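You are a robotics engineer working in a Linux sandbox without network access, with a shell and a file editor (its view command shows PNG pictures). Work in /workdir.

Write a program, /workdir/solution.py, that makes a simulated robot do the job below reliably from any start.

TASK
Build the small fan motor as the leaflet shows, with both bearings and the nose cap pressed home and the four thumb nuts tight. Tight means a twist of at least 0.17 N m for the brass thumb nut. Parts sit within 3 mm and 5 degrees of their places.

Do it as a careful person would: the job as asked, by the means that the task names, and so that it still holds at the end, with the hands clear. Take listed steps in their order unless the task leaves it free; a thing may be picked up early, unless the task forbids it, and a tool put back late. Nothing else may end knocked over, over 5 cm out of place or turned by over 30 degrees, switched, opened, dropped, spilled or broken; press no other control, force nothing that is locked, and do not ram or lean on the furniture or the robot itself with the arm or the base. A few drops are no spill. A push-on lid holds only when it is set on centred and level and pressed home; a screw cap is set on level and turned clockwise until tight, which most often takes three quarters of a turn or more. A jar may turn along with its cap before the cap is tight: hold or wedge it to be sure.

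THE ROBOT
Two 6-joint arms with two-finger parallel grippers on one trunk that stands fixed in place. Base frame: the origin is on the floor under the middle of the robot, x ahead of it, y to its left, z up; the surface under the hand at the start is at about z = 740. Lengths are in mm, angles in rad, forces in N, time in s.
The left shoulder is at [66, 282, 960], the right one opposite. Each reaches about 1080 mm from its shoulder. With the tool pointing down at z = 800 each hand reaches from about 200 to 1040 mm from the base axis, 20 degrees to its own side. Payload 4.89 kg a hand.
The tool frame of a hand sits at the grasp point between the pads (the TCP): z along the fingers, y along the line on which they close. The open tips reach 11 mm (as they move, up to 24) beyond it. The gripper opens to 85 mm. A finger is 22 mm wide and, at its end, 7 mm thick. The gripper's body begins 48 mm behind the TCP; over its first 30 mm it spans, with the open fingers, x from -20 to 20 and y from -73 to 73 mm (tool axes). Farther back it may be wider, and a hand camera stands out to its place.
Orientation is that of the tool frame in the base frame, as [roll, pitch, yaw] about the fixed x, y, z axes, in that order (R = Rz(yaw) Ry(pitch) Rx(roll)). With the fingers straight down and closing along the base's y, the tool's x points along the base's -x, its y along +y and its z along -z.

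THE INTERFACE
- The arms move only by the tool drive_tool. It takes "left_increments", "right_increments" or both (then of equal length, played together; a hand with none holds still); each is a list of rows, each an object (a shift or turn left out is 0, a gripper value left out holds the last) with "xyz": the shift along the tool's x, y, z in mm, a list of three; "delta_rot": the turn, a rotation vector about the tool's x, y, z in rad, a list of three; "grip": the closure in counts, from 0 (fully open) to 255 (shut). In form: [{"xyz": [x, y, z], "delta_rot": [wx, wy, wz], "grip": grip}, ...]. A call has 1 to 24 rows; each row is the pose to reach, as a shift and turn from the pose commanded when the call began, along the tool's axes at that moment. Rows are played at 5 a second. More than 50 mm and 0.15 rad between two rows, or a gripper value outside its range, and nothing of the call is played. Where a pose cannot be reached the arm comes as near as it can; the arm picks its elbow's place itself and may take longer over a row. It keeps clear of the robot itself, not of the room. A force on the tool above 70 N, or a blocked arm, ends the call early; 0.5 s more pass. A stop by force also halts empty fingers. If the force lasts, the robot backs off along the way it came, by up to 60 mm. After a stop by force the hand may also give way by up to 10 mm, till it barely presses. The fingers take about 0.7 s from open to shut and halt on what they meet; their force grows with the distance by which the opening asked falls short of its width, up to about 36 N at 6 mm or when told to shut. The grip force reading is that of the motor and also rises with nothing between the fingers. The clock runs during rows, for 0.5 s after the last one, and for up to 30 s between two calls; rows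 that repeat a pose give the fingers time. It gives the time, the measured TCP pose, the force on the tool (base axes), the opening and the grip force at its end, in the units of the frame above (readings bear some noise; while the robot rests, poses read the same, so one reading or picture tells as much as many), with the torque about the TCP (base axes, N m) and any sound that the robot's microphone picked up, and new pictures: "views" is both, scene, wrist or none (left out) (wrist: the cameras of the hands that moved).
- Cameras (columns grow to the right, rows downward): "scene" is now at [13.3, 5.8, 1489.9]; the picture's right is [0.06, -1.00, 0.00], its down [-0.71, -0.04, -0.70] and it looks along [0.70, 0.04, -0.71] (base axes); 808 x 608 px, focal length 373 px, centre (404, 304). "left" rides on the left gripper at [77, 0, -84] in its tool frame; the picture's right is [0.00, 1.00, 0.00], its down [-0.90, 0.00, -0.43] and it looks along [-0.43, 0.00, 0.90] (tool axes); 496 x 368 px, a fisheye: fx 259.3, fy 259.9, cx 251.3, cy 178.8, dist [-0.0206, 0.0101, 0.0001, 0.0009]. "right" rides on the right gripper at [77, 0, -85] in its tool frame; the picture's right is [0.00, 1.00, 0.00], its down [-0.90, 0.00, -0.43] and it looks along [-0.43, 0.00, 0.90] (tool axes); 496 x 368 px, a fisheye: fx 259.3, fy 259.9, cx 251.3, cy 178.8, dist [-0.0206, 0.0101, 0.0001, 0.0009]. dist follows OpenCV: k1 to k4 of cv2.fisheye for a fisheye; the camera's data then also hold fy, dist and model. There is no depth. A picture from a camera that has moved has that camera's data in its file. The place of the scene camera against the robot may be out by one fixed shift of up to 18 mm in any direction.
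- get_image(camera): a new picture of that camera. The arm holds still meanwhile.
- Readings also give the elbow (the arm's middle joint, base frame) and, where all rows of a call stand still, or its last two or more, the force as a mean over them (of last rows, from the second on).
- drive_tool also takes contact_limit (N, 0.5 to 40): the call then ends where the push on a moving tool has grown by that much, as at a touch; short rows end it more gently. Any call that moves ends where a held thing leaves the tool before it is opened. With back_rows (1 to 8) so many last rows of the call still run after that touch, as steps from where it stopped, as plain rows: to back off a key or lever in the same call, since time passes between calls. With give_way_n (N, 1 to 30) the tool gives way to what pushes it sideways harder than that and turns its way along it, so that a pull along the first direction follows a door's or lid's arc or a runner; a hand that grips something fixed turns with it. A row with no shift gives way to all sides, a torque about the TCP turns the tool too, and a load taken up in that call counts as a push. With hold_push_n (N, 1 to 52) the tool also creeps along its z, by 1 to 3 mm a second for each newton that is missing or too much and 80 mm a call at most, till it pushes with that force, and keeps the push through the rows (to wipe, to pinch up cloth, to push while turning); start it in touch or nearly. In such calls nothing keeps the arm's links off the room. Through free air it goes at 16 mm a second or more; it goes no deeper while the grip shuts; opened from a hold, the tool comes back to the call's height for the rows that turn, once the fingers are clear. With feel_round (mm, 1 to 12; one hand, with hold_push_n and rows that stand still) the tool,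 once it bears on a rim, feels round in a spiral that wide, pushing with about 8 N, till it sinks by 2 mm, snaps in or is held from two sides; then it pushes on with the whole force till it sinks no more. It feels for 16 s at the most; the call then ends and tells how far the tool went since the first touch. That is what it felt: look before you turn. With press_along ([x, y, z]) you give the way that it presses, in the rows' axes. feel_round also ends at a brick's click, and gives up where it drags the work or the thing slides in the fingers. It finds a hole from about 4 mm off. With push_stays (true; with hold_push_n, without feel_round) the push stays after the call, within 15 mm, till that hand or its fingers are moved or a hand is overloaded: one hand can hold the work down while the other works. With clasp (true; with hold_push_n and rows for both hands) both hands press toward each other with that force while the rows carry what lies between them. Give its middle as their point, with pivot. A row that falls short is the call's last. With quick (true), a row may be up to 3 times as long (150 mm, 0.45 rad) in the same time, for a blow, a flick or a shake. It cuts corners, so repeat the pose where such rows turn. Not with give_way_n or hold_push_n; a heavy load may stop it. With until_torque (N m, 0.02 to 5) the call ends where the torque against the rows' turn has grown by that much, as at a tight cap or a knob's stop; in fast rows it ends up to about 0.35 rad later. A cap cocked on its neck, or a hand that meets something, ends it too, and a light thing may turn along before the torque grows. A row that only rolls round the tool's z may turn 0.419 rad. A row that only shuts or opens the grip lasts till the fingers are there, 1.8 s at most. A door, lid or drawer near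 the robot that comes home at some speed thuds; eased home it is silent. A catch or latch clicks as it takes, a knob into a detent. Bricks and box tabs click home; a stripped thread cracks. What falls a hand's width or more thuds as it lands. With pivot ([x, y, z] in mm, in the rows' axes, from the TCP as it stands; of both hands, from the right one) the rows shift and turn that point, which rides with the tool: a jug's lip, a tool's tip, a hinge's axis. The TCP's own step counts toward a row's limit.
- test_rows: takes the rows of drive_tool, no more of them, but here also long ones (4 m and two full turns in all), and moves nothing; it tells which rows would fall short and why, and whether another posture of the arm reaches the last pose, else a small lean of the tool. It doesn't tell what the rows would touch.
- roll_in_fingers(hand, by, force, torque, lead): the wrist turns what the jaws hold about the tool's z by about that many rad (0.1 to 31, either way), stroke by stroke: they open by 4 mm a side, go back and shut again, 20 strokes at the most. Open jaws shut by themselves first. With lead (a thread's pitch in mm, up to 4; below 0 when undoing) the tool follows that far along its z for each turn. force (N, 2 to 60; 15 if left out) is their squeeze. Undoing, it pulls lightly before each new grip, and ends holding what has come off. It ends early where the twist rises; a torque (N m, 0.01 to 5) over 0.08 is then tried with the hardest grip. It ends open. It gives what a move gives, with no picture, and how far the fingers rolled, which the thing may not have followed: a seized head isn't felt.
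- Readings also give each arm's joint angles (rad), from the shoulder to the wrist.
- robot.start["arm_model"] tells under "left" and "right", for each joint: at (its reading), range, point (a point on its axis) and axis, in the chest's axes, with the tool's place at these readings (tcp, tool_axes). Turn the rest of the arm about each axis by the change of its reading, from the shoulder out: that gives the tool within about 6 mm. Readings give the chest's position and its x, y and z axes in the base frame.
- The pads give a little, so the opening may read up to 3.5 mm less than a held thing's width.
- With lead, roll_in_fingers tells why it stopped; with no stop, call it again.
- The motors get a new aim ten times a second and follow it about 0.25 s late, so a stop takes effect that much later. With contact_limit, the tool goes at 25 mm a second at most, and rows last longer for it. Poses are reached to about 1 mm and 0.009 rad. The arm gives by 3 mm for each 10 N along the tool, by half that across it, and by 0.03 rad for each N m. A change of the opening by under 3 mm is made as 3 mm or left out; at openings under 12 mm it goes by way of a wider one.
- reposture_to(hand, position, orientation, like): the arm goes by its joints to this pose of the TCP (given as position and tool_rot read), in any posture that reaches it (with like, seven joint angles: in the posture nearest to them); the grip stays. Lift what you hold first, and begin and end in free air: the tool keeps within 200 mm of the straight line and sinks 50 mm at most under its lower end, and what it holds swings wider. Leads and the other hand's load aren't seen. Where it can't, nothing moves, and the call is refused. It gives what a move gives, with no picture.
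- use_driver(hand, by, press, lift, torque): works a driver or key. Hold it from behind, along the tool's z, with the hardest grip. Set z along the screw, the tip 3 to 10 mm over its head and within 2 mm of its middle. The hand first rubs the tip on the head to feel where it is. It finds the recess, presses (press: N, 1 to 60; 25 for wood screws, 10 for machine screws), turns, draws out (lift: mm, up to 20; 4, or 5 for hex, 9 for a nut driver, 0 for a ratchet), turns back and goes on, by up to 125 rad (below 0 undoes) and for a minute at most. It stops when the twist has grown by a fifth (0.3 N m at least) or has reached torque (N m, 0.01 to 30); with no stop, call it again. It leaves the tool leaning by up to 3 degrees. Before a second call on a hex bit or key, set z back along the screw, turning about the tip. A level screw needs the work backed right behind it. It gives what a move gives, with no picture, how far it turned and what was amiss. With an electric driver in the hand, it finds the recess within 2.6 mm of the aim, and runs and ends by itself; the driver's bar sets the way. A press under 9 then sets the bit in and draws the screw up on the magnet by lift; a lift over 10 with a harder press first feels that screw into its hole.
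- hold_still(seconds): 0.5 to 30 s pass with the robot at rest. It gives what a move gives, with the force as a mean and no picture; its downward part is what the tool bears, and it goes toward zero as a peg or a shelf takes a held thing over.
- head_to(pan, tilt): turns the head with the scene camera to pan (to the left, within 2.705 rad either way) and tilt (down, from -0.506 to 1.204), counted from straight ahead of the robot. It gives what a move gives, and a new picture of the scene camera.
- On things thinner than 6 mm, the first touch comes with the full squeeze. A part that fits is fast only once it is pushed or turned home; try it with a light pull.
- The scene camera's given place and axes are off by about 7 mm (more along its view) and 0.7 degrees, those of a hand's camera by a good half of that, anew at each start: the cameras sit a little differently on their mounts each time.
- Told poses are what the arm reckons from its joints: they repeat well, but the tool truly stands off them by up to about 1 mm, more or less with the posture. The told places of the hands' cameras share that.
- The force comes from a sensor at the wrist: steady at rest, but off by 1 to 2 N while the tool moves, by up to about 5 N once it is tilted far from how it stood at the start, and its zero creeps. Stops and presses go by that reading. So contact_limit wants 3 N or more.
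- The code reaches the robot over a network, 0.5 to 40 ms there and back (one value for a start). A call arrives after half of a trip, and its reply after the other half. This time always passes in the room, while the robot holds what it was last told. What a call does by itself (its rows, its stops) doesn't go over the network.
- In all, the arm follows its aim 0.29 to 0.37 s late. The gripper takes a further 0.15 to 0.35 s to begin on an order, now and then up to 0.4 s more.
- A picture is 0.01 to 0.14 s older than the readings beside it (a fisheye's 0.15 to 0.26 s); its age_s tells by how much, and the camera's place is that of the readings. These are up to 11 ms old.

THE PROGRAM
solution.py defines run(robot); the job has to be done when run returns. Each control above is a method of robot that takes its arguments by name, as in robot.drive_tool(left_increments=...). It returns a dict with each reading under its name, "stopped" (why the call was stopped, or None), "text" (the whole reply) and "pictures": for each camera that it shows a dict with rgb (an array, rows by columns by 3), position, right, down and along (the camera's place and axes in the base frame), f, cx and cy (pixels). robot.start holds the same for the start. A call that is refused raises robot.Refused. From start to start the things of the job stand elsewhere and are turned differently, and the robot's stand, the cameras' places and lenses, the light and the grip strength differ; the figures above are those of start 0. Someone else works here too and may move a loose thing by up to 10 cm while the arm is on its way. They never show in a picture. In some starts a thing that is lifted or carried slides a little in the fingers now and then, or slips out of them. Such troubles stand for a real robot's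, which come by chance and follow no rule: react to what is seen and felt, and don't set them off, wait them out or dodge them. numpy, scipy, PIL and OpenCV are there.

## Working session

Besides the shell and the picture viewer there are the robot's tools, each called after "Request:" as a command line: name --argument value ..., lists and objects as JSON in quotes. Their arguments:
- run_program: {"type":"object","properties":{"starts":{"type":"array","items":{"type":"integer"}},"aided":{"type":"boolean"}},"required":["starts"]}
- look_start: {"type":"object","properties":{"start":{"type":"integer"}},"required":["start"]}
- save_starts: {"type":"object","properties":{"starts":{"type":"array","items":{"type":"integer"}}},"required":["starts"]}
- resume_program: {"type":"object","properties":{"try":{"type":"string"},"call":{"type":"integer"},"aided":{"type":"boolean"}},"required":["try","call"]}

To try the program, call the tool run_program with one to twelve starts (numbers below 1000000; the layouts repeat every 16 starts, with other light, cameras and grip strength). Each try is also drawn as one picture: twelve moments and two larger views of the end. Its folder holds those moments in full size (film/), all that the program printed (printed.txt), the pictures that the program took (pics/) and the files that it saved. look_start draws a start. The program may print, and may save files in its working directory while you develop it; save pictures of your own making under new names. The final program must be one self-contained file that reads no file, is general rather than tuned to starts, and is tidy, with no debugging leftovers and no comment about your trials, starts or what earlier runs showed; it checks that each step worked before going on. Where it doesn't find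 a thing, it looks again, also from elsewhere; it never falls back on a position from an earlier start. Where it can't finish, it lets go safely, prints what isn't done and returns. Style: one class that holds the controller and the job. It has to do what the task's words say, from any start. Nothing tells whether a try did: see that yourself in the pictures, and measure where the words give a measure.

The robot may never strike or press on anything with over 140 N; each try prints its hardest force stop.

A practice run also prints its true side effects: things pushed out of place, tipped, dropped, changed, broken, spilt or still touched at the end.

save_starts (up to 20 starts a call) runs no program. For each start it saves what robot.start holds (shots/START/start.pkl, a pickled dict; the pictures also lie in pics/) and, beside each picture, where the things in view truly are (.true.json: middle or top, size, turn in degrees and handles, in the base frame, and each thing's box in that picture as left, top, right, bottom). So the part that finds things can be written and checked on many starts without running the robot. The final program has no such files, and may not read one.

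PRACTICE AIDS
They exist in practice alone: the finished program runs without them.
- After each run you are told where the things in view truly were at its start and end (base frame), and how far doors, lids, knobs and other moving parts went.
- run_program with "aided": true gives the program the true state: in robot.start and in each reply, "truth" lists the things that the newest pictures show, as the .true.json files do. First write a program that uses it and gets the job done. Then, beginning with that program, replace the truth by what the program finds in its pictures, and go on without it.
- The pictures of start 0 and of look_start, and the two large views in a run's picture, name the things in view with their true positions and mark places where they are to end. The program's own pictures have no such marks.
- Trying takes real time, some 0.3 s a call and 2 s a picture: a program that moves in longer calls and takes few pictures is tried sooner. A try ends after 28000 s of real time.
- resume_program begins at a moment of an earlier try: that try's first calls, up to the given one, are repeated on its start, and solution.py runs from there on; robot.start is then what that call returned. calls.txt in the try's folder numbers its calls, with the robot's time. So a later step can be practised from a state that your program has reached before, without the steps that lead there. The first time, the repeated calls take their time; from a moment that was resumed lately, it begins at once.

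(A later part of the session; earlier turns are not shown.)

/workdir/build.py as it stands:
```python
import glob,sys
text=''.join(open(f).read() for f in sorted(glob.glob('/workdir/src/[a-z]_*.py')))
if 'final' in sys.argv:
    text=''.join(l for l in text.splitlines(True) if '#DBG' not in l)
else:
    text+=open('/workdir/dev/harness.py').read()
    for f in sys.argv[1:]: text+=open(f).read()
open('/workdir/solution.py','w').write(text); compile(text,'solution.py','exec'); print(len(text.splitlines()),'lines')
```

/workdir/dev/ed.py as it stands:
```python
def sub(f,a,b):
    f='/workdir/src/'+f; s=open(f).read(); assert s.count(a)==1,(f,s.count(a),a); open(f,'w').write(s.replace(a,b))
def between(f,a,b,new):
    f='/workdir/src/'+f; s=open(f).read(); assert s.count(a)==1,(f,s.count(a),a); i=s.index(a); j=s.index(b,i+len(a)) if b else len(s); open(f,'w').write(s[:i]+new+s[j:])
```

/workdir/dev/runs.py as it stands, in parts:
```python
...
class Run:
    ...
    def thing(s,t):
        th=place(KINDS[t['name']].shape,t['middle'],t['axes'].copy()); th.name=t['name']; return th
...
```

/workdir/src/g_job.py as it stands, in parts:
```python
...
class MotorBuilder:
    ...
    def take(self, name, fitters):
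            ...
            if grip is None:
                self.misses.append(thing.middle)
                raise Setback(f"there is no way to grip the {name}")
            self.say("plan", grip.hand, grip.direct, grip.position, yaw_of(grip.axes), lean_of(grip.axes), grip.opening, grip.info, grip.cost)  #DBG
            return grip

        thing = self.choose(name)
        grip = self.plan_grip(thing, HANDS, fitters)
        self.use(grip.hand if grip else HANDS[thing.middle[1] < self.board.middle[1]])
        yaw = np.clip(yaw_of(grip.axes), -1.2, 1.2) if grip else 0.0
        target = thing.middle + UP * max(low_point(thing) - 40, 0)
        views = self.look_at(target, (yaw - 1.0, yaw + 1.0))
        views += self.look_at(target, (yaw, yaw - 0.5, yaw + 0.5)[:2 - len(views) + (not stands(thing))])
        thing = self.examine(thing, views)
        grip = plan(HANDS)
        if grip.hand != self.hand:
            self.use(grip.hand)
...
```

```bash
cd /workdir/dev; python3 - <<'E'
from ed import *
sub('g_job.py','HANDS[thing.middle[1] < self.board.middle[1]]','HANDS[int(thing.middle[1] < self.board.middle[1])]')
E
cd ..; python3 build.py; cd dev; python3 mock.py 16 0.6 2>&1 | grep -v UNREACH | tail -5; grep -E "SETBACK" /tmp/log.txt | cut -c1-100 | head -20
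```

```text
1600 lines
The motor is built.
t 1237.6000000001443
c0 v0 t93 r6 SETBACK the fingers missed the bearing
c0 v0 t165 r16 SETBACK the short spacer slipped out of the fingers
c0 v0 t186 r20 SETBACK the short spacer slipped out of the fingers
c0 v0 t210 r21 SETBACK the short spacer has slid in the fingers
c0 v0 t299 r32 SETBACK the fingers missed the short spacer
c0 v0 t350 r42 SETBACK the fingers missed the short spacer
c0 v0 t370 r49 SETBACK the fingers missed the short spacer
c0 v0 t455 r57 SETBACK the fingers missed the stator
c0 v0 t470 r58 SETBACK the fingers missed the stator
c0 v0 t632 r67 SETBACK the long spacer has slid in the fingers
c0 v0 t902 r82 SETBACK the arm was stopped: the held thing left the tool
c0 v0 t998 r89 SETBACK the nut has slid in the fingers
c0 v0 t1075 r93 SETBACK the fan slipped out of the fingers
c0 v0 t1100 r95 SETBACK the fan slipped out of the fingers
c0 v0 t1159 r99 SETBACK the fingers missed the cap
c0 v0 t1178 r101 SETBACK the arm was stopped: the held thing left the tool
```

Request:
run_program --starts '[32,33,35,37,39,40,41,42,43,44,45,47]' --aided true

```text
start 32: the program ran to its end; ended at 2181 s after 586 calls; force stops 0; side effects: none; picture: runs/013_start32/film.png
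truly, at the start (base frame, mm): short spacer middle [685.0, 375.0, 763.0], turned 110.0 degrees; long spacer middle [770.0, -263.0, 766.0], turned -95.0 degrees; short spacer middle [775.0, 340.0, 763.0], turned -101.0 degrees; long spacer middle [636.0, -61.0, 754.0], turned -161.0 degrees; short spacer middle [722.0, 298.0, 763.0], turned 58.0 degrees; long spacer middle [863.0, -393.0, 754.0], turned -70.0 degrees; short spacer middle [882.0, 413.0, 763.0], turned -95.0 degrees; long spacer middle [765.0, -375.0, 754.0], turned -124.0 degrees; wound stator middle [646.0, 217.0, 770.0], turned 175.0 degrees; cage rotor middle [826.0, 155.0, 815.0], turned 89.0 degrees; motor front plate middle [731.0, -126.0, 761.0], turned -117.0 degrees; shaft collar middle [799.0, 405.0, 759.0], turned 139.0 degrees; blue fan middle [889.0, -166.0, 763.0], turned -170.0 degrees; sealed bearing middle [640.0, 337.0, 754.0], turned -144.0 degrees; sealed bearing middle [721.0, 417.0, 756.0], turned 45.0 degrees; brass thumb nut middle [934.0, -33.0, 764.0], turned 13.0 degrees
truly, at the end (base frame, mm): short spacer middle [779.0, 61.0, 775.0], turned 155.0 degrees; long spacer middle [780.0, 61.0, 816.0], turned -125.0 degrees; short spacer middle [779.0, -1.0, 775.0], turned 108.0 degrees; long spacer middle [780.0, -1.0, 816.0], turned -108.0 degrees; wound stator middle [811.0, 30.0, 794.0], turned 180.0 degrees; cage rotor middle [810.0, 30.0, 833.0], turned 90.0 degrees; motor front plate middle [810.0, 31.0, 839.0], turned -90.0 degrees; shaft collar middle [810.0, 30.0, 857.0], turned 144.0 degrees; blue fan middle [807.0, 29.0, 875.0], turned -162.0 degrees; sealed bearing middle [810.0, 31.0, 845.0], turned -155.0 degrees; brass thumb nut middle [779.0, 61.0,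 848.0], turned -17.0 degrees; brass thumb nut middle [841.0, -1.0, 848.0], turned 179.0 degrees; brass thumb nut middle [779.0, -1.0, 848.0], turned 18.0 degrees; brass thumb nut middle [841.0, 61.0, 848.0], turned -85.0 degrees; nose cap middle [810.0, 30.0, 900.0], turned -7.0 degrees; khaki work shorts middle [778.0, -694.0, 775.0], its own corners (two of the hem, then the upper outer ends) [[765.0, -742.0, 741.0], [886.0, -734.0, 741.0], [895.0, -626.0, 744.0], [747.0, -602.0, 743.0]], the middle of its top edge [851.0, -673.0, 741.0], 17% lying open
The motor is built.
real 5336 s cpu 164 s

start 33: the program ran to its end; ended at 1726 s after 428 calls; force stops 0; side effects: none; picture: runs/013_start33/film.png
truly, at the start (base frame, mm): short spacer middle [556.0, 247.0, 763.0], turned -90.0 degrees; long spacer middle [625.0, -292.0, 766.0], turned 116.0 degrees; short spacer middle [732.0, 342.0, 763.0], turned 47.0 degrees; long spacer middle [766.0, -44.0, 766.0], turned 142.0 degrees; short spacer middle [535.0, 315.0, 763.0], turned -90.0 degrees; long spacer middle [590.0, -422.0, 754.0], turned 96.0 degrees; short spacer middle [755.0, 312.0, 763.0], turned 34.0 degrees; long spacer middle [646.0, -398.0, 766.0], turned 70.0 degrees; wound stator middle [540.0, 156.0, 770.0], turned -144.0 degrees; cage rotor middle [703.0, 145.0, 815.0], turned 149.0 degrees; motor front plate middle [522.0, -238.0, 761.0], turned 7.0 degrees; shaft collar middle [672.0, 306.0, 759.0], turned 57.0 degrees; blue fan middle [720.0, -189.0, 763.0], turned -90.0 degrees; sealed bearing middle [779.0, 217.0, 756.0], turned -106.0 degrees; sealed bearing middle [648.0, 438.0, 744.0], turned -58.0 degrees; brass thumb nut middle [721.0, -292.0, 764.0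], turned -19.0 degrees
truly, at the end (base frame, mm): short spacer middle [691.0, -50.0, 775.0], turned -45.0 degrees; long spacer middle [691.0, -51.0, 816.0], turned 83.0 degrees; short spacer middle [629.0, 11.0, 775.0], turned -46.0 degrees; long spacer middle [629.0, 11.0, 816.0], turned 81.0 degrees; short spacer middle [629.0, -51.0, 775.0], turned 98.0 degrees; long spacer middle [629.0, -51.0, 816.0], turned 84.0 degrees; wound stator middle [660.0, -20.0, 794.0], turned -180.0 degrees; cage rotor middle [660.0, -20.0, 833.0], turned 149.0 degrees; motor front plate middle [660.0, -20.0, 839.0], turned 91.0 degrees; shaft collar middle [660.0, -20.0, 857.0], turned 57.0 degrees; blue fan middle [660.0, -23.0, 875.0], turned -89.0 degrees; sealed bearing middle [660.0, -20.0, 845.0], turned -104.0 degrees; brass thumb nut middle [691.0, 11.0, 848.0], turned -4.0 degrees; brass thumb nut middle [691.0, -51.0, 848.0], turned 179.0 degrees; brass thumb nut middle [629.0, 11.0, 848.0], turned 37.0 degrees; brass thumb nut middle [629.0, -51.0, 848.0], turned 25.0 degrees
The motor is built.
real 4242 s cpu 138 s

start 35: the program ran to its end; ended at 1876 s after 464 calls; force stops 0; side effects: none; picture: runs/013_start35/film.png
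truly, at the start (base frame, mm): short spacer middle [804.0, 356.0, 763.0], turned 166.0 degrees; long spacer middle [508.0, -247.0, 766.0], turned 167.0 degrees; short spacer middle [712.0, 401.0, 763.0], turned -118.0 degrees; long spacer middle [623.0, -231.0, 766.0], turned 29.0 degrees; short spacer middle [814.0, 408.0, 751.0], turned 162.0 degrees; long spacer middle [789.0, -356.0, 766.0], turned 35.0 degrees; short spacer middle [544.0, 431.0, 751.0], turned 140.0 degrees; long spacer middle [677.0, -388.0, 754.0], turned -164.0 degrees; wound stator middle [517.0, 2.0, 770.0], turned 38.0 degrees; cage rotor middle [763.0, 137.0, 815.0], turned -146.0 degrees; motor front plate middle [505.0, -122.0, 761.0], turned -2.0 degrees; shaft collar middle [780.0, 437.0, 749.0], turned 2.0 degrees; blue fan middle [720.0, -139.0, 763.0], turned -90.0 degrees; sealed bearing middle [484.0, 283.0, 751.0], turned 164.0 degrees; sealed bearing middle [711.0, 341.0, 756.0], turned 16.0 degrees; brass thumb nut middle [616.0, -187.0, 764.0], turned -107.0 degrees
truly, at the end (base frame, mm): short spacer middle [691.0, 61.0, 775.0], turned -157.0 degrees; long spacer middle [629.0, -1.0, 816.0], turned 171.0 degrees; short spacer middle [629.0, -2.0, 775.0], turned -68.0 degrees; short spacer middle [691.0, -2.0, 775.0], turned 130.0 degrees; long spacer middle [691.0, -1.0, 816.0], turned 20.0 degrees; short spacer middle [629.0, 61.0, 775.0], turned -168.0 degrees; long spacer middle [629.0, 61.0, 816.0], turned -170.0 degrees; wound stator middle [660.0, 30.0, 794.0], turned 0.0 degrees; cage rotor middle [660.0, 30.0, 833.0], turned -144.0 degrees; motor front plate middle [660.0, 30.0, 839.0], turned 1.0 degrees; shaft collar middle [660.0, 30.0, 857.0], turned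 -128.0 degrees; blue fan middle [660.0, 26.0, 875.0], turned -91.0 degrees; sealed bearing middle [660.0, 30.0, 845.0], turned 166.0 degrees; brass thumb nut middle [691.0, 61.0, 848.0], turned -90.0 degrees; brass thumb nut middle [629.0, 61.0, 848.0], turned -88.0 degrees; brass thumb nut middle [691.0, -1.0, 848.0], turned -120.0 degrees
Not done: no cap was found; still to be built in: cap
real 4850 s cpu 276 s

start 37: the program ran to its end; ended at 1800 s after 442 calls; force stops 0; side effects: none; picture: runs/013_start37/film.png
truly, at the start (base frame, mm): short spacer middle [571.0, 256.0, 763.0], turned -120.0 degrees; long spacer middle [675.0, -383.0, 766.0], turned 110.0 degrees; short spacer middle [646.0, 285.0, 746.0], turned -8.0 degrees; long spacer middle [524.0, -295.0, 746.0], turned 90.0 degrees; short spacer middle [853.0, 218.0, 763.0], turned 149.0 degrees; long spacer middle [726.0, -508.0, 766.0], turned 4.0 degrees; short spacer middle [821.0, 194.0, 763.0], turned -107.0 degrees; long spacer middle [735.0, -454.0, 766.0], turned -142.0 degrees; wound stator middle [603.0, 36.0, 770.0], turned 93.0 degrees; cage rotor middle [813.0, -149.0, 815.0], turned 171.0 degrees; motor front plate middle [631.0, -308.0, 761.0], turned -79.0 degrees; shaft collar middle [710.0, 262.0, 759.0], turned -81.0 degrees; blue fan middle [770.0, -288.0, 763.0], turned -90.0 degrees; sealed bearing middle [842.0, 107.0, 756.0], turned 15.0 degrees; sealed bearing middle [705.0, 189.0, 756.0], turned -68.0 degrees; brass thumb nut middle [551.0, -415.0, 764.0], turned 154.0 degrees
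truly, at the end (base frame, mm): short spacer middle [679.0, -88.0, 775.0], turned -61.0 degrees; long spacer middle [679.0, -150.0, 816.0], turned 127.0 degrees; short spacer middle [741.0, -150.0, 775.0], turned -161.0 degrees; long spacer middle [741.0, -150.0, 816.0], turned -20.0 degrees; long spacer middle [679.0, -88.0, 816.0], turned -10.0 degrees; short spacer middle [679.0, -150.0, 775.0], turned -69.0 degrees; wound stator middle [709.0, -119.0, 794.0], turned 90.0 degrees; cage rotor middle [710.0, -119.0, 833.0], turned 172.0 degrees; motor front plate middle [710.0, -119.0, 839.0], turned -90.0 degrees; shaft collar middle [710.0, -119.0, 857.0], turned -80.0 degrees; blue fan middle [710.0, -123.0, 875.0], turned -90.0 degrees; sealed bearing middle [710.0, -119.0, 845.0], turned 14.0 degrees; brass thumb nut middle [679.0, -88.0, 848.0], turned 137.0 degrees; brass thumb nut middle [679.0, -150.0, 848.0], turned -3.0 degrees; brass thumb nut middle [741.0, -150.0, 848.0], turned -68.0 degrees; brass thumb nut middle [741.0, -88.0, 848.0], turned -161.0 degrees
The motor is built.
real 4737 s cpu 124 s

start 39: the program ran to its end; ended at 1854 s after 533 calls; force stops 0; side effects: none; picture: runs/013_start39/film.png
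truly, at the start (base frame, mm): short spacer middle [569.0, 233.0, 763.0], turned 53.0 degrees; long spacer middle [530.0, -292.0, 746.0], turned 90.0 degrees; short spacer middle [624.0, 363.0, 751.0], turned 98.0 degrees; long spacer middle [630.0, -379.0, 766.0], turned 93.0 degrees; short spacer middle [588.0, 358.0, 751.0], turned -26.0 degrees; long spacer middle [813.0, -481.0, 754.0], turned -115.0 degrees; short spacer middle [715.0, 363.0, 751.0], turned -20.0 degrees; long spacer middle [747.0, -502.0, 754.0], turned 66.0 degrees; wound stator middle [564.0, 26.0, 770.0], turned 177.0 degrees; cage rotor middle [713.0, 111.0, 815.0], turned -27.0 degrees; motor front plate middle [620.0, -230.0, 761.0], turned -90.0 degrees; shaft collar middle [753.0, 208.0, 759.0], turned 17.0 degrees; blue fan middle [770.0, -239.0, 763.0], turned -90.0 degrees; sealed bearing middle [564.0, 146.0, 756.0], turned -69.0 degrees; sealed bearing middle [659.0, 326.0, 753.0], turned -176.0 degrees; brass thumb nut middle [887.0, -222.0, 755.0], turned -27.0 degrees
truly, at the end (base frame, mm): short spacer middle [687.0, -104.0, 775.0], turned 30.0 degrees; long spacer middle [748.0, -105.0, 816.0], turned -6.0 degrees; short spacer middle [749.0, -104.0, 775.0], turned 147.0 degrees; long spacer middle [687.0, -103.0, 816.0], turned 135.0 degrees; short spacer middle [688.0, -42.0, 775.0], turned 22.0 degrees; long spacer middle [688.0, -41.0, 816.0], turned -130.0 degrees; wound stator middle [719.0, -73.0, 794.0], turned 179.0 degrees; cage rotor middle [718.0, -73.0, 833.0], turned -7.0 degrees; motor front plate middle [718.0, -73.0, 839.0], turned -92.0 degrees; shaft collar middle [753.0, 208.0, 759.0], turned 17.0 degrees; blue fan middle [771.0, -239.0, 763.0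], turned -90.0 degrees; sealed bearing middle [719.0, -73.0, 845.0], turned -69.0 degrees; brass thumb nut middle [887.0, -222.0, 755.0], turned -27.0 degrees; brass thumb nut middle [750.0, -42.0, 848.0], turned 114.0 degrees; brass thumb nut middle [594.0, -40.0, 762.0], turned 90.0 degrees; brass thumb nut middle [687.0, -103.0, 848.0], turned 155.0 degrees
Not done: a nut is not seen in its place; the nut could not be set upright; still to be built in: nut, nut, collar, fan, cap
real 4367 s cpu 230 s

start 40: the program ran to its end; ended at 1933 s after 491 calls; force stops 0; side effects: none; picture: runs/013_start40/film.png
truly, at the start (base frame, mm): short spacer middle [548.0, 246.0, 763.0], turned 147.0 degrees; long spacer middle [589.0, -319.0, 766.0], turned 134.0 degrees; short spacer middle [540.0, 359.0, 763.0], turned -98.0 degrees; long spacer middle [622.0, -276.0, 766.0], turned 75.0 degrees; short spacer middle [530.0, 390.0, 751.0], turned -150.0 degrees; long spacer middle [705.0, -428.0, 754.0], turned 31.0 degrees; short spacer middle [793.0, 381.0, 746.0], turned 176.0 degrees; long spacer middle [627.0, -383.0, 766.0], turned 2.0 degrees; wound stator middle [514.0, -43.0, 770.0], turned 139.0 degrees; cage rotor middle [686.0, 118.0, 815.0], turned -91.0 degrees; motor front plate middle [556.0, -189.0, 761.0], turned -155.0 degrees; shaft collar middle [664.0, 267.0, 759.0], turned -92.0 degrees; blue fan middle [720.0, -189.0, 763.0], turned -90.0 degrees; sealed bearing middle [811.0, 60.0, 753.0], turned -101.0 degrees; sealed bearing middle [710.0, 450.0, 744.0], turned -115.0 degrees; brass thumb nut middle [706.0, -340.0, 764.0], turned -113.0 degrees
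truly, at the end (base frame, mm): short spacer middle [620.0, -48.0, 775.0], turned -162.0 degrees; long spacer middle [620.0, -48.0, 816.0], turned 100.0 degrees; long spacer middle [682.0, -53.0, 816.0], turned 54.0 degrees; short spacer middle [625.0, 14.0, 775.0], turned -121.0 degrees; long spacer middle [625.0, 14.0, 816.0], turned 0.0 degrees; short spacer middle [682.0, -52.0, 775.0], turned -162.0 degrees; wound stator middle [653.0, -19.0, 794.0], turned 176.0 degrees; cage rotor middle [653.0, -19.0, 833.0], turned -91.0 degrees; motor front plate middle [653.0, -19.0, 839.0], turned 176.0 degrees; shaft collar middle [653.0, -19.0, 857.0], turned -95.0 degrees; blue fan middle [653.0, -23.0, 875.0], turned -94.0 degrees; sealed bearing middle [653.0, -19.0, 845.0], turned -109.0 degrees; brass thumb nut middle [681.0, -52.0, 848.0], turned -135.0 degrees; brass thumb nut middle [686.0, 10.0, 848.0], turned -131.0 degrees; brass thumb nut middle [624.0, 14.0, 849.0], turned -46.0 degrees; brass thumb nut middle [620.0, -48.0, 848.0], turned -134.0 degrees
The motor is built.
real 5101 s cpu 178 s

start 41: the program ran to its end; ended at 1345 s after 351 calls; force stops 0; side effects: none; picture: runs/013_start41/film.png
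truly, at the start (base frame, mm): short spacer middle [685.0, 343.0, 763.0], turned 8.0 degrees; long spacer middle [634.0, -413.0, 754.0], turned -143.0 degrees; short spacer middle [873.0, 363.0, 763.0], turned 14.0 degrees; long spacer middle [782.0, -218.0, 766.0], turned 108.0 degrees; short spacer middle [962.0, 332.0, 751.0], turned 33.0 degrees; long spacer middle [819.0, -425.0, 754.0], turned -66.0 degrees; short spacer middle [815.0, 335.0, 763.0], turned 60.0 degrees; long spacer middle [674.0, -407.0, 766.0], turned 57.0 degrees; wound stator middle [715.0, 119.0, 770.0], turned -123.0 degrees; cage rotor middle [652.0, -30.0, 815.0], turned 81.0 degrees; motor front plate middle [681.0, -234.0, 761.0], turned -89.0 degrees; shaft collar middle [692.0, 396.0, 747.0], turned -42.0 degrees; blue fan middle [865.0, -171.0, 763.0], turned 4.0 degrees; sealed bearing middle [831.0, 385.0, 744.0], turned 68.0 degrees; brass thumb nut middle [954.0, -253.0, 764.0], turned 110.0 degrees; brass thumb nut middle [722.0, -420.0, 752.0], turned -123.0 degrees
truly, at the end (base frame, mm): short spacer middle [841.0, 11.0, 775.0], turned -111.0 degrees; long spacer middle [634.0, -413.0, 754.0], turned -143.0 degrees; short spacer middle [779.0, 10.0, 775.0], turned 69.0 degrees; long spacer middle [782.0, -218.0, 766.0], turned 108.0 degrees; short spacer middle [687.0, -16.0, 758.0], turned -97.0 degrees; long spacer middle [819.0, -425.0, 754.0], turned -66.0 degrees; short spacer middle [779.0, -51.0, 775.0], turned 111.0 degrees; long spacer middle [674.0, -407.0, 766.0], turned 57.0 degrees; wound stator middle [715.0, 119.0, 770.0], turned -124.0 degrees; cage rotor middle [652.0, -30.0, 815.0], turned 81.0 degrees; motor front plate middle [681.0, -234.0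, 761.0], turned -90.0 degrees; shaft collar middle [692.0, 396.0, 747.0], turned -42.0 degrees; blue fan middle [865.0, -171.0, 763.0], turned 3.0 degrees; sealed bearing middle [962.0, 105.0, 752.0], turned -157.0 degrees; sealed bearing middle [810.0, -20.0, 774.0], turned 141.0 degrees; brass thumb nut middle [954.0, -253.0, 764.0], turned 110.0 degrees
Not done: there is no way to grip the short spacer; still to be built in: short spacer, stator, rotor, long spacer, long spacer, long spacer, long spacer, plate, bearing, nut, nut, nut, nut, collar, fan, cap
real 2679 s cpu 621 s

start 42: the program ran to its end; ended at 1721 s after 440 calls; force stops 0; side effects: none; picture: runs/013_start42/film.png
truly, at the start (base frame, mm): short spacer middle [590.0, 243.0, 763.0], turned 7.0 degrees; long spacer middle [551.0, -367.0, 766.0], turned 91.0 degrees; short spacer middle [722.0, 182.0, 763.0], turned -32.0 degrees; long spacer middle [742.0, -371.0, 766.0], turned 65.0 degrees; short spacer middle [575.0, 290.0, 746.0], turned -174.0 degrees; long spacer middle [713.0, -453.0, 766.0], turned -143.0 degrees; short spacer middle [824.0, 180.0, 763.0], turned -15.0 degrees; long spacer middle [666.0, -500.0, 766.0], turned -91.0 degrees; wound stator middle [546.0, -175.0, 770.0], turned 178.0 degrees; cage rotor middle [583.0, -69.0, 815.0], turned 119.0 degrees; motor front plate middle [570.0, -288.0, 761.0], turned 10.0 degrees; shaft collar middle [642.0, 268.0, 759.0], turned -29.0 degrees; blue fan middle [770.0, -288.0, 763.0], turned -90.0 degrees; sealed bearing middle [541.0, 178.0, 754.0], turned 98.0 degrees; sealed bearing middle [703.0, 275.0, 754.0], turned 33.0 degrees; brass thumb nut middle [684.0, -399.0, 764.0], turned 64.0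 degrees
truly, at the end (base frame, mm): long spacer middle [680.0, -151.0, 816.0], turned 105.0 degrees; short spacer middle [680.0, -90.0, 775.0], turned 24.0 degrees; long spacer middle [741.0, -152.0, 816.0], turned -10.0 degrees; short spacer middle [742.0, -152.0, 775.0], turned -23.0 degrees; short spacer middle [680.0, -151.0, 775.0], turned 16.0 degrees; long spacer middle [680.0, -89.0, 816.0], turned -107.0 degrees; wound stator middle [711.0, -121.0, 794.0], turned 180.0 degrees; cage rotor middle [711.0, -121.0, 833.0], turned 118.0 degrees; motor front plate middle [711.0, -121.0, 839.0], turned -1.0 degrees; shaft collar middle [711.0, -121.0, 857.0], turned -30.0 degrees; blue fan middle [712.0, -124.0, 875.0], turned -90.0 degrees; sealed bearing middle [711.0, -121.0, 845.0], turned 105.0 degrees; brass thumb nut middle [680.0, -89.0, 848.0], turned 48.0 degrees; brass thumb nut middle [742.0, -152.0, 848.0], turned 137.0 degrees; brass thumb nut middle [680.0, -151.0, 848.0], turned 15.0 degrees; brass thumb nut middle [742.0, -90.0, 848.0], turned -93.0 degrees
The motor is built.
real 4227 s cpu 135 s

start 43: the program ran to its end; ended at 1542 s after 391 calls; force stops 0; side effects: fm nut0 on the floor; picture: runs/013_start43/film.png
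truly, at the start (base frame, mm): short spacer middle [485.0, 300.0, 763.0], turned -90.0 degrees; long spacer middle [515.0, -274.0, 766.0], turned -118.0 degrees; short spacer middle [665.0, 414.0, 763.0], turned -64.0 degrees; long spacer middle [643.0, -272.0, 766.0], turned -177.0 degrees; short spacer middle [490.0, 418.0, 763.0], turned 126.0 degrees; long spacer middle [524.0, -389.0, 754.0], turned -111.0 degrees; short spacer middle [733.0, 344.0, 763.0], turned -67.0 degrees; long spacer middle [537.0, -351.0, 766.0], turned 35.0 degrees; wound stator middle [459.0, 66.0, 770.0], turned 104.0 degrees; cage rotor middle [643.0, 166.0, 815.0], turned -83.0 degrees; motor front plate middle [477.0, -145.0, 761.0], turned 176.0 degrees; shaft collar middle [738.0, 390.0, 759.0], turned 75.0 degrees; blue fan middle [670.0, -139.0, 763.0], turned -90.0 degrees; sealed bearing middle [665.0, 285.0, 756.0], turned -74.0 degrees; sealed bearing middle [592.0, 352.0, 756.0], turned -31.0 degrees; brass thumb nut middle [817.0, -135.0, 750.0], turned 77.0 degrees
truly, at the end (base frame, mm): short spacer middle [641.0, 60.0, 775.0], turned -45.0 degrees; long spacer middle [579.0, -1.0, 816.0], turned -101.0 degrees; short spacer middle [641.0, -2.0, 775.0], turned -22.0 degrees; long spacer middle [640.0, -1.0, 816.0], turned -171.0 degrees; short spacer middle [578.0, 61.0, 775.0], turned 161.0 degrees; long spacer middle [579.0, 60.0, 816.0], turned -127.0 degrees; short spacer middle [578.0, -1.0, 775.0], turned -23.0 degrees; long spacer middle [641.0, 60.0, 816.0], turned 49.0 degrees; wound stator middle [609.0, 29.0, 794.0], turned 90.0 degrees; cage rotor middle [610.0, 30.0, 833.0], turned -81.0 degrees; motor front plate middle [610.0, 30.0, 839.0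], turned 180.0 degrees; shaft collar middle [738.0, 390.0, 759.0], turned 75.0 degrees; blue fan middle [670.0, -139.0, 763.0], turned -90.0 degrees; sealed bearing middle [610.0, 30.0, 845.0], turned -74.0 degrees; brass thumb nut middle [347.0, -331.0, 10.0], turned -163.0 degrees; brass thumb nut middle [579.0, 61.0, 848.0], turned 61.0 degrees
Not done: no nut was found; still to be built in: nut, collar, fan, cap
real 3672 s cpu 193 s

start 44: the program ran to its end; ended at 1877 s after 437 calls; force stops 0; side effects: none; picture: runs/013_start44/film.png
truly, at the start (base frame, mm): short spacer middle [678.0, 398.0, 763.0], turned 109.0 degrees; long spacer middle [650.0, -275.0, 766.0], turned 167.0 degrees; short spacer middle [691.0, 450.0, 751.0], turned 123.0 degrees; long spacer middle [660.0, -202.0, 766.0], turned 71.0 degrees; short spacer middle [685.0, 365.0, 763.0], turned -90.0 degrees; long spacer middle [774.0, -380.0, 754.0], turned -102.0 degrees; short spacer middle [919.0, 360.0, 763.0], turned -21.0 degrees; long spacer middle [672.0, -378.0, 746.0], turned 0.0 degrees; wound stator middle [689.0, 201.0, 770.0], turned 65.0 degrees; cage rotor middle [847.0, 216.0, 815.0], turned -62.0 degrees; motor front plate middle [736.0, -156.0, 761.0], turned 82.0 degrees; shaft collar middle [711.0, 396.0, 759.0], turned -176.0 degrees; blue fan middle [870.0, -139.0, 763.0], turned -90.0 degrees; sealed bearing middle [921.0, 241.0, 756.0], turned -121.0 degrees; sealed bearing middle [867.0, 354.0, 756.0], turned 86.0 degrees; brass thumb nut middle [810.0, -240.0, 764.0], turned -90.0 degrees
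truly, at the end (base frame, mm): long spacer middle [777.0, 66.0, 816.0], turned 148.0 degrees; long spacer middle [774.0, 3.0, 816.0], turned 80.0 degrees; short spacer middle [777.0, 65.0, 775.0], turned -75.0 degrees; short spacer middle [774.0, 3.0, 775.0], turned 18.0 degrees; wound stator middle [806.0, 32.0, 794.0], turned 87.0 degrees; cage rotor middle [807.0, 33.0, 833.0], turned -62.0 degrees; motor front plate middle [807.0, 33.0, 839.0], turned 87.0 degrees; shaft collar middle [807.0, 33.0, 857.0], turned -179.0 degrees; blue fan middle [807.0, 29.0, 875.0], turned -93.0 degrees; sealed bearing middle [807.0, 33.0, 845.0], turned -138.0 degrees; brass thumb nut middle [777.0, 65.0, 848.0], turned -106.0 degrees; brass thumb nut middle [774.0, 3.0, 848.0], turned -42.0 degrees; brass thumb nut middle [836.0, 0.0, 848.0], turned 32.0 degrees; brass thumb nut middle [839.0, 62.0, 848.0], turned -109.0 degrees; nose cap middle [807.0, 33.0, 899.0], turned 42.0 degrees; khaki work shorts middle [778.0, -694.0, 775.0], its own corners (two of the hem, then the upper outer ends) [[765.0, -742.0, 741.0], [886.0, -734.0, 741.0], [895.0, -626.0, 744.0], [747.0, -602.0, 743.0]], the middle of its top edge [851.0, -673.0, 741.0], 17% lying open
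Not done: a bearing is in but not checked, for the arm was stopped: stopped in row 6 (left hand): the held thing left the tool; the commanded pose is now the measured one
real 4727 s cpu 131 s

start 45: the program ran to its end; ended at 1789 s after 448 calls; force stops 0; side effects: none; picture: runs/013_start45/film.png
truly, at the start (base frame, mm): short spacer middle [535.0, 250.0, 763.0], turned -90.0 degrees; long spacer middle [593.0, -246.0, 766.0], turned -104.0 degrees; short spacer middle [761.0, 278.0, 763.0], turned -99.0 degrees; long spacer middle [528.0, -312.0, 766.0], turned -122.0 degrees; short spacer middle [516.0, 400.0, 751.0], turned 163.0 degrees; long spacer middle [694.0, -354.0, 766.0], turned 179.0 degrees; short spacer middle [771.0, 354.0, 763.0], turned 137.0 degrees; long spacer middle [698.0, -398.0, 766.0], turned 100.0 degrees; wound stator middle [506.0, 49.0, 770.0], turned 166.0 degrees; cage rotor middle [689.0, 103.0, 815.0], turned -123.0 degrees; motor front plate middle [819.0, -397.0, 758.0], turned -82.0 degrees; shaft collar middle [609.0, 383.0, 747.0], turned 149.0 degrees; blue fan middle [720.0, -188.0, 763.0], turned -90.0 degrees; sealed bearing middle [797.0, 131.0, 756.0], turned 103.0 degrees; sealed bearing middle [666.0, 254.0, 756.0], turned -97.0 degrees; brass thumb nut middle [790.0, -53.0, 764.0], turned 115.0 degrees
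truly, at the end (base frame, mm): short spacer middle [629.0, 11.0, 775.0], turned -44.0 degrees; long spacer middle [629.0, 10.0, 816.0], turned -124.0 degrees; short spacer middle [629.0, -51.0, 775.0], turned -84.0 degrees; long spacer middle [629.0, -52.0, 816.0], turned -168.0 degrees; short spacer middle [691.0, -51.0, 775.0], turned -161.0 degrees; long spacer middle [691.0, -52.0, 816.0], turned 163.0 degrees; wound stator middle [660.0, -20.0, 794.0], turned 180.0 degrees; cage rotor middle [660.0, -20.0, 833.0], turned -123.0 degrees; motor front plate middle [660.0, -20.0, 839.0], turned -90.0 degrees; shaft collar middle [660.0, -20.0, 857.0], turned -145.0 degrees; blue fan middle [660.0, -24.0, 875.0], turned -90.0 degrees; sealed bearing middle [660.0, -20.0, 845.0], turned 104.0 degrees; brass thumb nut middle [691.0, -51.0, 848.0], turned 69.0 degrees; brass thumb nut middle [629.0, -51.0, 848.0], turned -177.0 degrees; brass thumb nut middle [691.0, 11.0, 848.0], turned -70.0 degrees; brass thumb nut middle [629.0, 11.0, 848.0], turned -6.0 degrees
Not done: a bearing is in but not checked, for the arm was stopped: stopped in row 5 (left hand): the held thing left the tool; the commanded pose is now the measured one
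real 4348 s cpu 139 s

start 47: the program ran to its end; ended at 2023 s after 512 calls; force stops 0; side effects: fm nose on the floor; picture: runs/013_start47/film.png
truly, at the start (base frame, mm): short spacer middle [621.0, 306.0, 751.0], turned -115.0 degrees; long spacer middle [749.0, -376.0, 766.0], turned -139.0 degrees; short spacer middle [756.0, 266.0, 763.0], turned 139.0 degrees; long spacer middle [584.0, -383.0, 754.0], turned 46.0 degrees; short spacer middle [632.0, 247.0, 763.0], turned -4.0 degrees; long spacer middle [701.0, -528.0, 754.0], turned 96.0 degrees; short spacer middle [811.0, 187.0, 763.0], turned -44.0 degrees; long spacer middle [766.0, -527.0, 754.0], turned -115.0 degrees; wound stator middle [626.0, -171.0, 770.0], turned 125.0 degrees; cage rotor middle [717.0, 17.0, 815.0], turned -86.0 degrees; motor front plate middle [670.0, -280.0, 761.0], turned -90.0 degrees; shaft collar middle [878.0, 268.0, 759.0], turned 42.0 degrees; blue fan middle [820.0, -288.0, 763.0], turned -90.0 degrees; sealed bearing middle [899.0, 11.0, 756.0], turned -51.0 degrees; sealed bearing middle [799.0, 255.0, 756.0], turned 129.0 degrees; brass thumb nut middle [637.0, -426.0, 764.0], turned -60.0 degrees
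truly, at the end (base frame, mm): short spacer middle [729.0, -88.0, 775.0], turned -68.0 degrees; long spacer middle [729.0, -151.0, 816.0], turned -124.0 degrees; long spacer middle [730.0, -88.0, 816.0], turned 31.0 degrees; short spacer middle [729.0, -150.0, 775.0], turned -7.0 degrees; short spacer middle [791.0, -89.0, 775.0], turned 23.0 degrees; long spacer middle [791.0, -88.0, 816.0], turned -96.0 degrees; wound stator middle [760.0, -120.0, 794.0], turned 90.0 degrees; cage rotor middle [760.0, -119.0, 833.0], turned -86.0 degrees; motor front plate middle [760.0, -119.0, 839.0], turned 180.0 degrees; blue fan middle [760.0, -123.0, 875.0], turned -90.0 degrees; brass thumb nut middle [729.0, -88.0, 848.0], turned 2.0 degrees; brass thumb nut middle [729.0, -150.0, 848.0], turned -82.0 degrees; nose cap middle [304.0, -45.0, 11.0], turned 14.0 degrees; towel middle [773.0, 600.0, 760.0], its own corners [[703.0, 643.0, 741.0], [660.0, 548.0, 756.0], [918.0, 559.0, 741.0], [869.0, 689.0, 741.0]], 28% lying open
Not done: no cap was found; still to be built in: cap
real 5000 s cpu 236 s
```

```bash
cd /workdir; for s in 32 33 35 37 39 40 41 42 43 44 45 47; do echo "== $s"; grep -E "SETBACK|MISS|SLID|NOT IN|LOOK AGAIN|LACKING|REFOUND|SOUND.*(thud|crack)" runs/013_start$s/log.txt | cut -c1-130 | head -14; done; grep -h KEYS runs/013_start32/log.txt; grep -h SOUND runs/013_*/log.txt | awk '{$2="";print}' | sort | uniq -c
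```

```text
== 32
c90 v62 t260 r785 SETBACK the short spacer is not where it was
c241 v119 t660 r1407 SLID plate [-2.15 -0.    2.7 ] 0.02 0.24
c380 v167 t1472 r3549 SLID nut [ 0.01 -0.    1.95] 0.21 0.32
c394 v174 t1511 r3630 SLID nut [0.19 0.   2.04] 0.30 0.34
c485 v210 t1904 r4725 SLID cap [ 1.32  0.   -0.19] 0.26 0.45
c486 v211 t1909 r4740 SLID cap [ 1.27 -0.    0.23] 0.27 0.47
c499 v217 t1945 r4826 SLID cap [-2.17 -0.    2.21] 0.09 0.42
c500 v218 t1950 r4840 SLID cap [ 1.46 -0.    0.14] 0.29 0.48
c513 v224 t1987 r4898 SLID cap [-0.24 -0.    3.19] 0.25 0.44
c514 v225 t1992 r4907 SLID cap [ 0.24 -0.    1.09] 0.27 0.45
c527 v231 t2028 r4978 SLID cap [1.22 0.   0.07] 0.25 0.44
c528 v232 t2033 r4991 SLID cap [1.24 0.   0.06] 0.26 0.47
c541 v238 t2069 r5064 SLID cap [-0.32  0.    5.2 ] 0.26 0.45
c542 v239 t2074 r5076 SLID cap [2.34 0.   0.16] 0.25 0.49
== 33
c365 v157 t1578 r3937 SLID collar [-1.86  0.    2.71] 0.08 0.41
c365 v157 t1578 r3937 SETBACK the collar has slid in the fingers
== 35
c30 v38 t77 r461 LACKING Counter({'cap': 1})
c103 v86 t314 r969 SETBACK the short spacer is not where it was
c192 v120 t555 r1327 SLID long spacer [ 0.09  0.   -1.12] 0.09 0.26
c253 v144 t720 r1621 SETBACK the bearing slipped out of the fingers
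c342 v177 t1248 r2981 SLID nut [-3.   -0.    3.19] 0.02 0.39
c342 v177 t1248 r2981 SETBACK the nut has slid in the fingers
   SOUND 343 thud
c343 v177 t1250 r2987 SETBACK the nut slipped out of the fingers
== 37
c111 v68 t325 r856 SLID short spacer [ 0.16 -0.    0.92] 0.50 0.41
c323 v145 t1035 r2372 SLID nut [-4.04 -0.    4.91] 0.02 0.41
== 39
c320 v140 t1237 r3146 LOOK AGAIN
c353 v152 t1319 r3327 LOOK AGAIN
c359 v158 t1337 r3364 SETBACK the nut has not stayed in its place
c364 v161 t1363 r3405 SETBACK what looked like a nut is a collar
== 40
   SOUND 78 thud
c78 v54 t230 r735 SETBACK the short spacer slipped out of the fingers
c159 v88 t488 r1116 SLID short spacer [-0.16  0.    0.84] 0.48 0.41
   SOUND 299 thud
c299 v141 t860 r1789 SETBACK the plate slipped out of the fingers
c414 v181 t1592 r3884 LOOK AGAIN
== 41
c38 v42 t136 r611 SETBACK the bearing cannot be brought in as it is held
   SOUND 75 thud
c75 v53 t225 r772 SETBACK the short spacer slipped out of the fingers
   SOUND 169 thud
c169 v90 t484 r1135 SETBACK the short spacer slipped out of the fingers
c180 v97 t525 r1195 SETBACK there is no way to grip the short spacer
c184 v100 t552 r1240 SETBACK there is no way to grip the short spacer
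c188 v103 t584 r1295 SETBACK there is no way to grip the short spacer
c206 v130 t668 r1464 SETBACK there is no way to grip the short spacer
c224 v157 t752 r1636 SETBACK there is no way to grip the short spacer
c242 v184 t837 r1800 SETBACK there is no way to grip the short spacer
c260 v211 t921 r1961 SETBACK there is no way to grip the short spacer
c278 v238 t1006 r2114 SETBACK there is no way to grip the short spacer
c296 v265 t1088 r2249 SETBACK there is no way to grip the short spacer
== 42
== 43
c125 v73 t349 r883 SLID stator [0.62 0.   5.68] 0.00 0.67
c125 v73 t349 r883 SETBACK the stator has slid in the fingers
c325 v145 t1199 r2735 SETBACK the nut slipped out of the fingers
   SOUND 326 thud, thud
== 44
c274 v126 t769 r1600 SETBACK the arm was stopped: stopped in row 6 (left hand): the held thing left the tool; the commanded pose i
c347 v149 t1443 r3484 LOOK AGAIN
== 45
   SOUND 61 thud
c61 v48 t179 r635 SETBACK the short spacer slipped out of the fingers
c277 v129 t728 r1503 SETBACK the arm was stopped: stopped in row 5 (left hand): the held thing left the tool; the commanded pose i
   SOUND 368 thud
c368 v157 t1591 r3945 SETBACK the collar slipped out of the fingers
== 47
c90 v60 t265 r832 SLID short spacer [-0.75  0.   -0.03] 0.09 0.34
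c90 v60 t265 r832 SETBACK the short spacer has slid in the fingers
c147 v81 t418 r1041 SETBACK the short spacer slipped out of the fingers
   SOUND 239 thud
c239 v119 t663 r1423 SETBACK the long spacer slipped out of the fingers
c300 v145 t826 r1707 SETBACK the bearing slipped out of the fingers
c469 v207 t1888 r4690 SETBACK the cap is not where it was
c478 v212 t1918 r4729 SLID cap [ 0.3   0.   -0.69] 0.17 0.41
c478 v212 t1918 r4729 SETBACK the cap has slid in the fingers
   SOUND 479 thud
c479 v212 t1920 r4737 SETBACK the cap slipped out of the fingers
   SOUND 480 thud
KEYS ['stopped', 'text', 'time_s', 'left_position', 'left_tool_rot', 'left_ft_force', 'left_mean force', 'left_moment', 'left_opening', 'left_finger_force', 'left_joint angles', 'left_elbow', 'right_position', 'right_tool_rot', 'right_ft_force', 'right_mean force', 'right_moment', 'right_opening', 'right_finger_force', 'right_joint angles', 'right_elbow', "left joints allow a turn about the tool's z of", 'chest position', 'chest axes', 'head pan, tilt', 'truth', 'pictures']
      1 SOUND  pop
     30 SOUND  snap
     10 SOUND  thud
      1 SOUND  thud, thud
```

```bash
cd /workdir; for s in 35 40 41 43 45 47; do echo "== $s"; grep -B9 -A2 -E "SETBACK.*slipped" runs/013_start$s/log.txt | grep -v -E "examine|carried|plan |===|at part|SOUND|SETBACK.*slipped| base " | sed -E 's/axes=.*width/width/; s/; the commanded[^[]*//; s/ r[0-9]+ / /; s/stopped in //' | cut -c1-150; done
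```

```text
== 35
c244 v140 t691 confirm plate [661.   29.9 838.8] tilt 0 m 0.00 [true [-1.   1.1  0.1] t0] 0.52
c252 v144 t718 held name=bearing middle=[ 0.79 -0.   19.3 ] width=30 lean=-0.00 twist=0.00 28.90 38.40
c253 v144 t720 STOP row 6 (left hand): the held thing left the tool[474.5 283.5 793.8] (1.50 -2.90 0.90) 0.00
c259 v148 t731 found bearing [485.7 283.5 750.5] tilt 35 m 0.83 [true [-0.7  0.5  0.5] t32]
--
c341 v176 t1243 hold nut [-0.59 -0.   -0.11] 0.00 0.39
c342 v177 t1248 SLID nut [-3.   -0.    3.19] 0.02 0.39
c342 v177 t1248 SETBACK the nut has slid in the fingers
c342 v177 t1248 put down [545.27  59.62 752.  ] 0 0.02 True
c343 v177 t1250 STOP row 7 (right hand): the held thing left the tool[540.9  59.9 948. ] (0.80 -0.80 0.10) 0.00
c349 v181 t1261 found nut [562.4  57.6 764. ] tilt 0 m 0.76 
== 40
c75 v53 t224 held name=short spacer middle=[ 0.31 -0.   25.7 ] width=13 lean=-0.00 twist=0.00 12.90 36.30
c77 v54 t226 hold short spacer [0.06 0.   0.18] 0.01 0.42
c78 v54 t230 STOP row 15 (left hand): the held thing left the tool[667.   67.7 929.6] (0.70 0.30 -0.50) 0.00
c84 v58 t242 found short spacer [637.7 103.6 758.4] tilt 90 m 0.71 [true [ 0.3 -0.6 -0.4] t90]
--
c296 v140 t856 held name=plate middle=[ 0.3  -0.    5.75] width=80 lean=0.00 twist=0.00 80.10 35.30
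c298 v141 t858 hold plate [-0.21  0.   -0.12] 0.00 0.60
c299 v141 t860 STOP row 7 (right hand): the held thing left the tool[ 582.5 -147.   942.7] (0.30 -1.40 0.20) 31.50
c305 v145 t873 found plate [ 561.3 -201.5  760.9] tilt 0 m 0.83 [true [-0.3  0.5  0.1] t0]
== 41
c72 v52 t221 held name=short spacer middle=[ 0.3 -0.  24.9] width=13 lean=-0.00 twist=0.00 12.90 31.20
c74 v53 t223 hold short spacer [-0.38  0.   -0.  ] 0.00 0.34
c75 v53 t225 STOP row 7 (left hand): the held thing left the tool[711.3 233.  928.5] (0.10 -0.10 0.00) 0.00
c81 v57 t236 found short spacer [714.4 301.8 758.4] tilt 90 m 0.72 [true [ 0.6  0.2 -0.4] t90]
--
c166 v89 t480 held name=short spacer middle=[-0.92 -0.   25.  ] width=13 lean=-0.00 twist=0.00 12.00 31.00
c168 v90 t482 hold short spacer [-0.53  0.   -0.11] 0.02 0.36
c169 v90 t484 STOP row 11 (right hand): the held thing left the tool[838.4 -52.2 928.7] (-0.80 -0.70 -0.20) 0.00
c175 v94 t497 found short spacer [686.7 -16.5 758.4] tilt 90 m 0.68 [true [ 0.3  0.5 -0.4] t90]
== 43
c322 v144 t1195 held name=nut middle=[-1.68  0.   21.96] width=20.70 lean=0.52 twist=0.00 20.40 31.00
c324 v145 t1197 hold nut [-0.41 -0.    0.38] 0.02 0.39
c324 v145 t1197 put down [ 494.26 -120.18  752.  ] 0 0.52 True
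c325 v145 t1199 STOP row 6 (right hand): the held thing left the tool[ 496.4 -115.8  943.1] (0.80 -0.70 1.30) 0.00
== 45
c58 v47 t175 held name=short spacer middle=[ 0.09 -0.   25.4 ] width=13 lean=-0.00 twist=0.00 12.80 27.60
c60 v48 t177 hold short spacer [-0.23  0.    0.2 ] 0.01 0.36
c61 v48 t179 STOP row 10 (left hand): the held thing left the tool[690.7 131.8 929.1] (0.60 -0.40 0.20) 0.00
c67 v52 t191 found short spacer [713.1 201.4 763. ] tilt 0 m 0.79 [true [-0.1 -0.4 -0. ] t0]
--
c365 v156 t1585 held name=collar middle=[-7.52 -0.   21.02] width=17.80 lean=0.00 twist=0.00 17.60 27.70
c367 v157 t1587 hold collar [-0.04  0.    0.23] 0.01 0.53
c368 v157 t1591 STOP row 16 (left hand): the held thing left the tool[641.4  91.7 942.4] (1.40 1.10 1.20) 0.00
c374 v161 t1603 found collar [643.  137.1 759. ] tilt 0 m 0.77 [true [-0.  -0.1 -0. ] t0]
== 47
c137 v78 t389 down short spacer [645.   91.4 762.5] tilt 0 m 0.00 [true [ 0.  -0.4  0.5] t0] [ 0.09  0.31 -0.5 ]
c146 v81 t417 held name=short spacer middle=[ 0.03 -0.   24.2 ] width=13 lean=-0.00 twist=0.00 12.20 30.80
c147 v81 t418 STOP row 6 (right hand): the held thing left the tool[645.9  92.3 812.1] (-0.30 0.00 -0.40) 0.00
c153 v85 t431 found short spacer [644.6  96.5 763. ] tilt 0 m 0.78 [true [ 0.4 -0.5 -0. ] t0]
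--
c236 v118 t657 held name=long spacer middle=[-0.07  0.   24.  ] width=13 lean=-0.00 twist=0.00 12.90 30.30
c238 v119 t659 hold long spacer [-0.09 -0.   -0.06] 0.02 0.33
c239 v119 t663 STOP row 14 (right hand): the held thing left the tool[ 724.5 -162.6  948.4] (-0.10 0.00 0.40) 0.00
c245 v123 t675 found long spacer [ 719.3 -257.7  766. ] tilt 0 m 0.59 [true [-0.3 -0.3 -0. ] t0]
--
c297 v144 t823 held name=bearing middle=[ 8.64  0.   20.15] width=30 lean=0.26 twist=0.00 29.60 31.40
c299 v145 t825 hold bearing [ 0.04 -0.    0.  ] 0.01 0.66
c299 v145 t825 put down [644.86  16.09 752.  ] 0 0.26 True
c300 v145 t826 STOP row 4 (left hand): the held thing left the tool[903.1  12.  934.4] (-0.80 0.50 0.30) 0.00
c306 v149 t841 found bearing [903.5  25.3 756.5] tilt 0 m 0.81 [true [-0.5 -0.3 -0.5] t0]
--
c477 v211 t1914 hold cap [-0.62 -0.    0.12] 0.01 0.47
c478 v212 t1918 SLID cap [ 0.3   0.   -0.69] 0.17 0.41
c478 v212 t1918 SETBACK the cap has slid in the fingers
c478 v212 t1918 put down [644.85 -43.91 752.  ] -0.50 -0.17 True
c479 v212 t1920 STOP row 9 (right hand): the held thing left the tool[647.3 -45.2 915.6] (-0.20 0.00 0.40) 0.00
```

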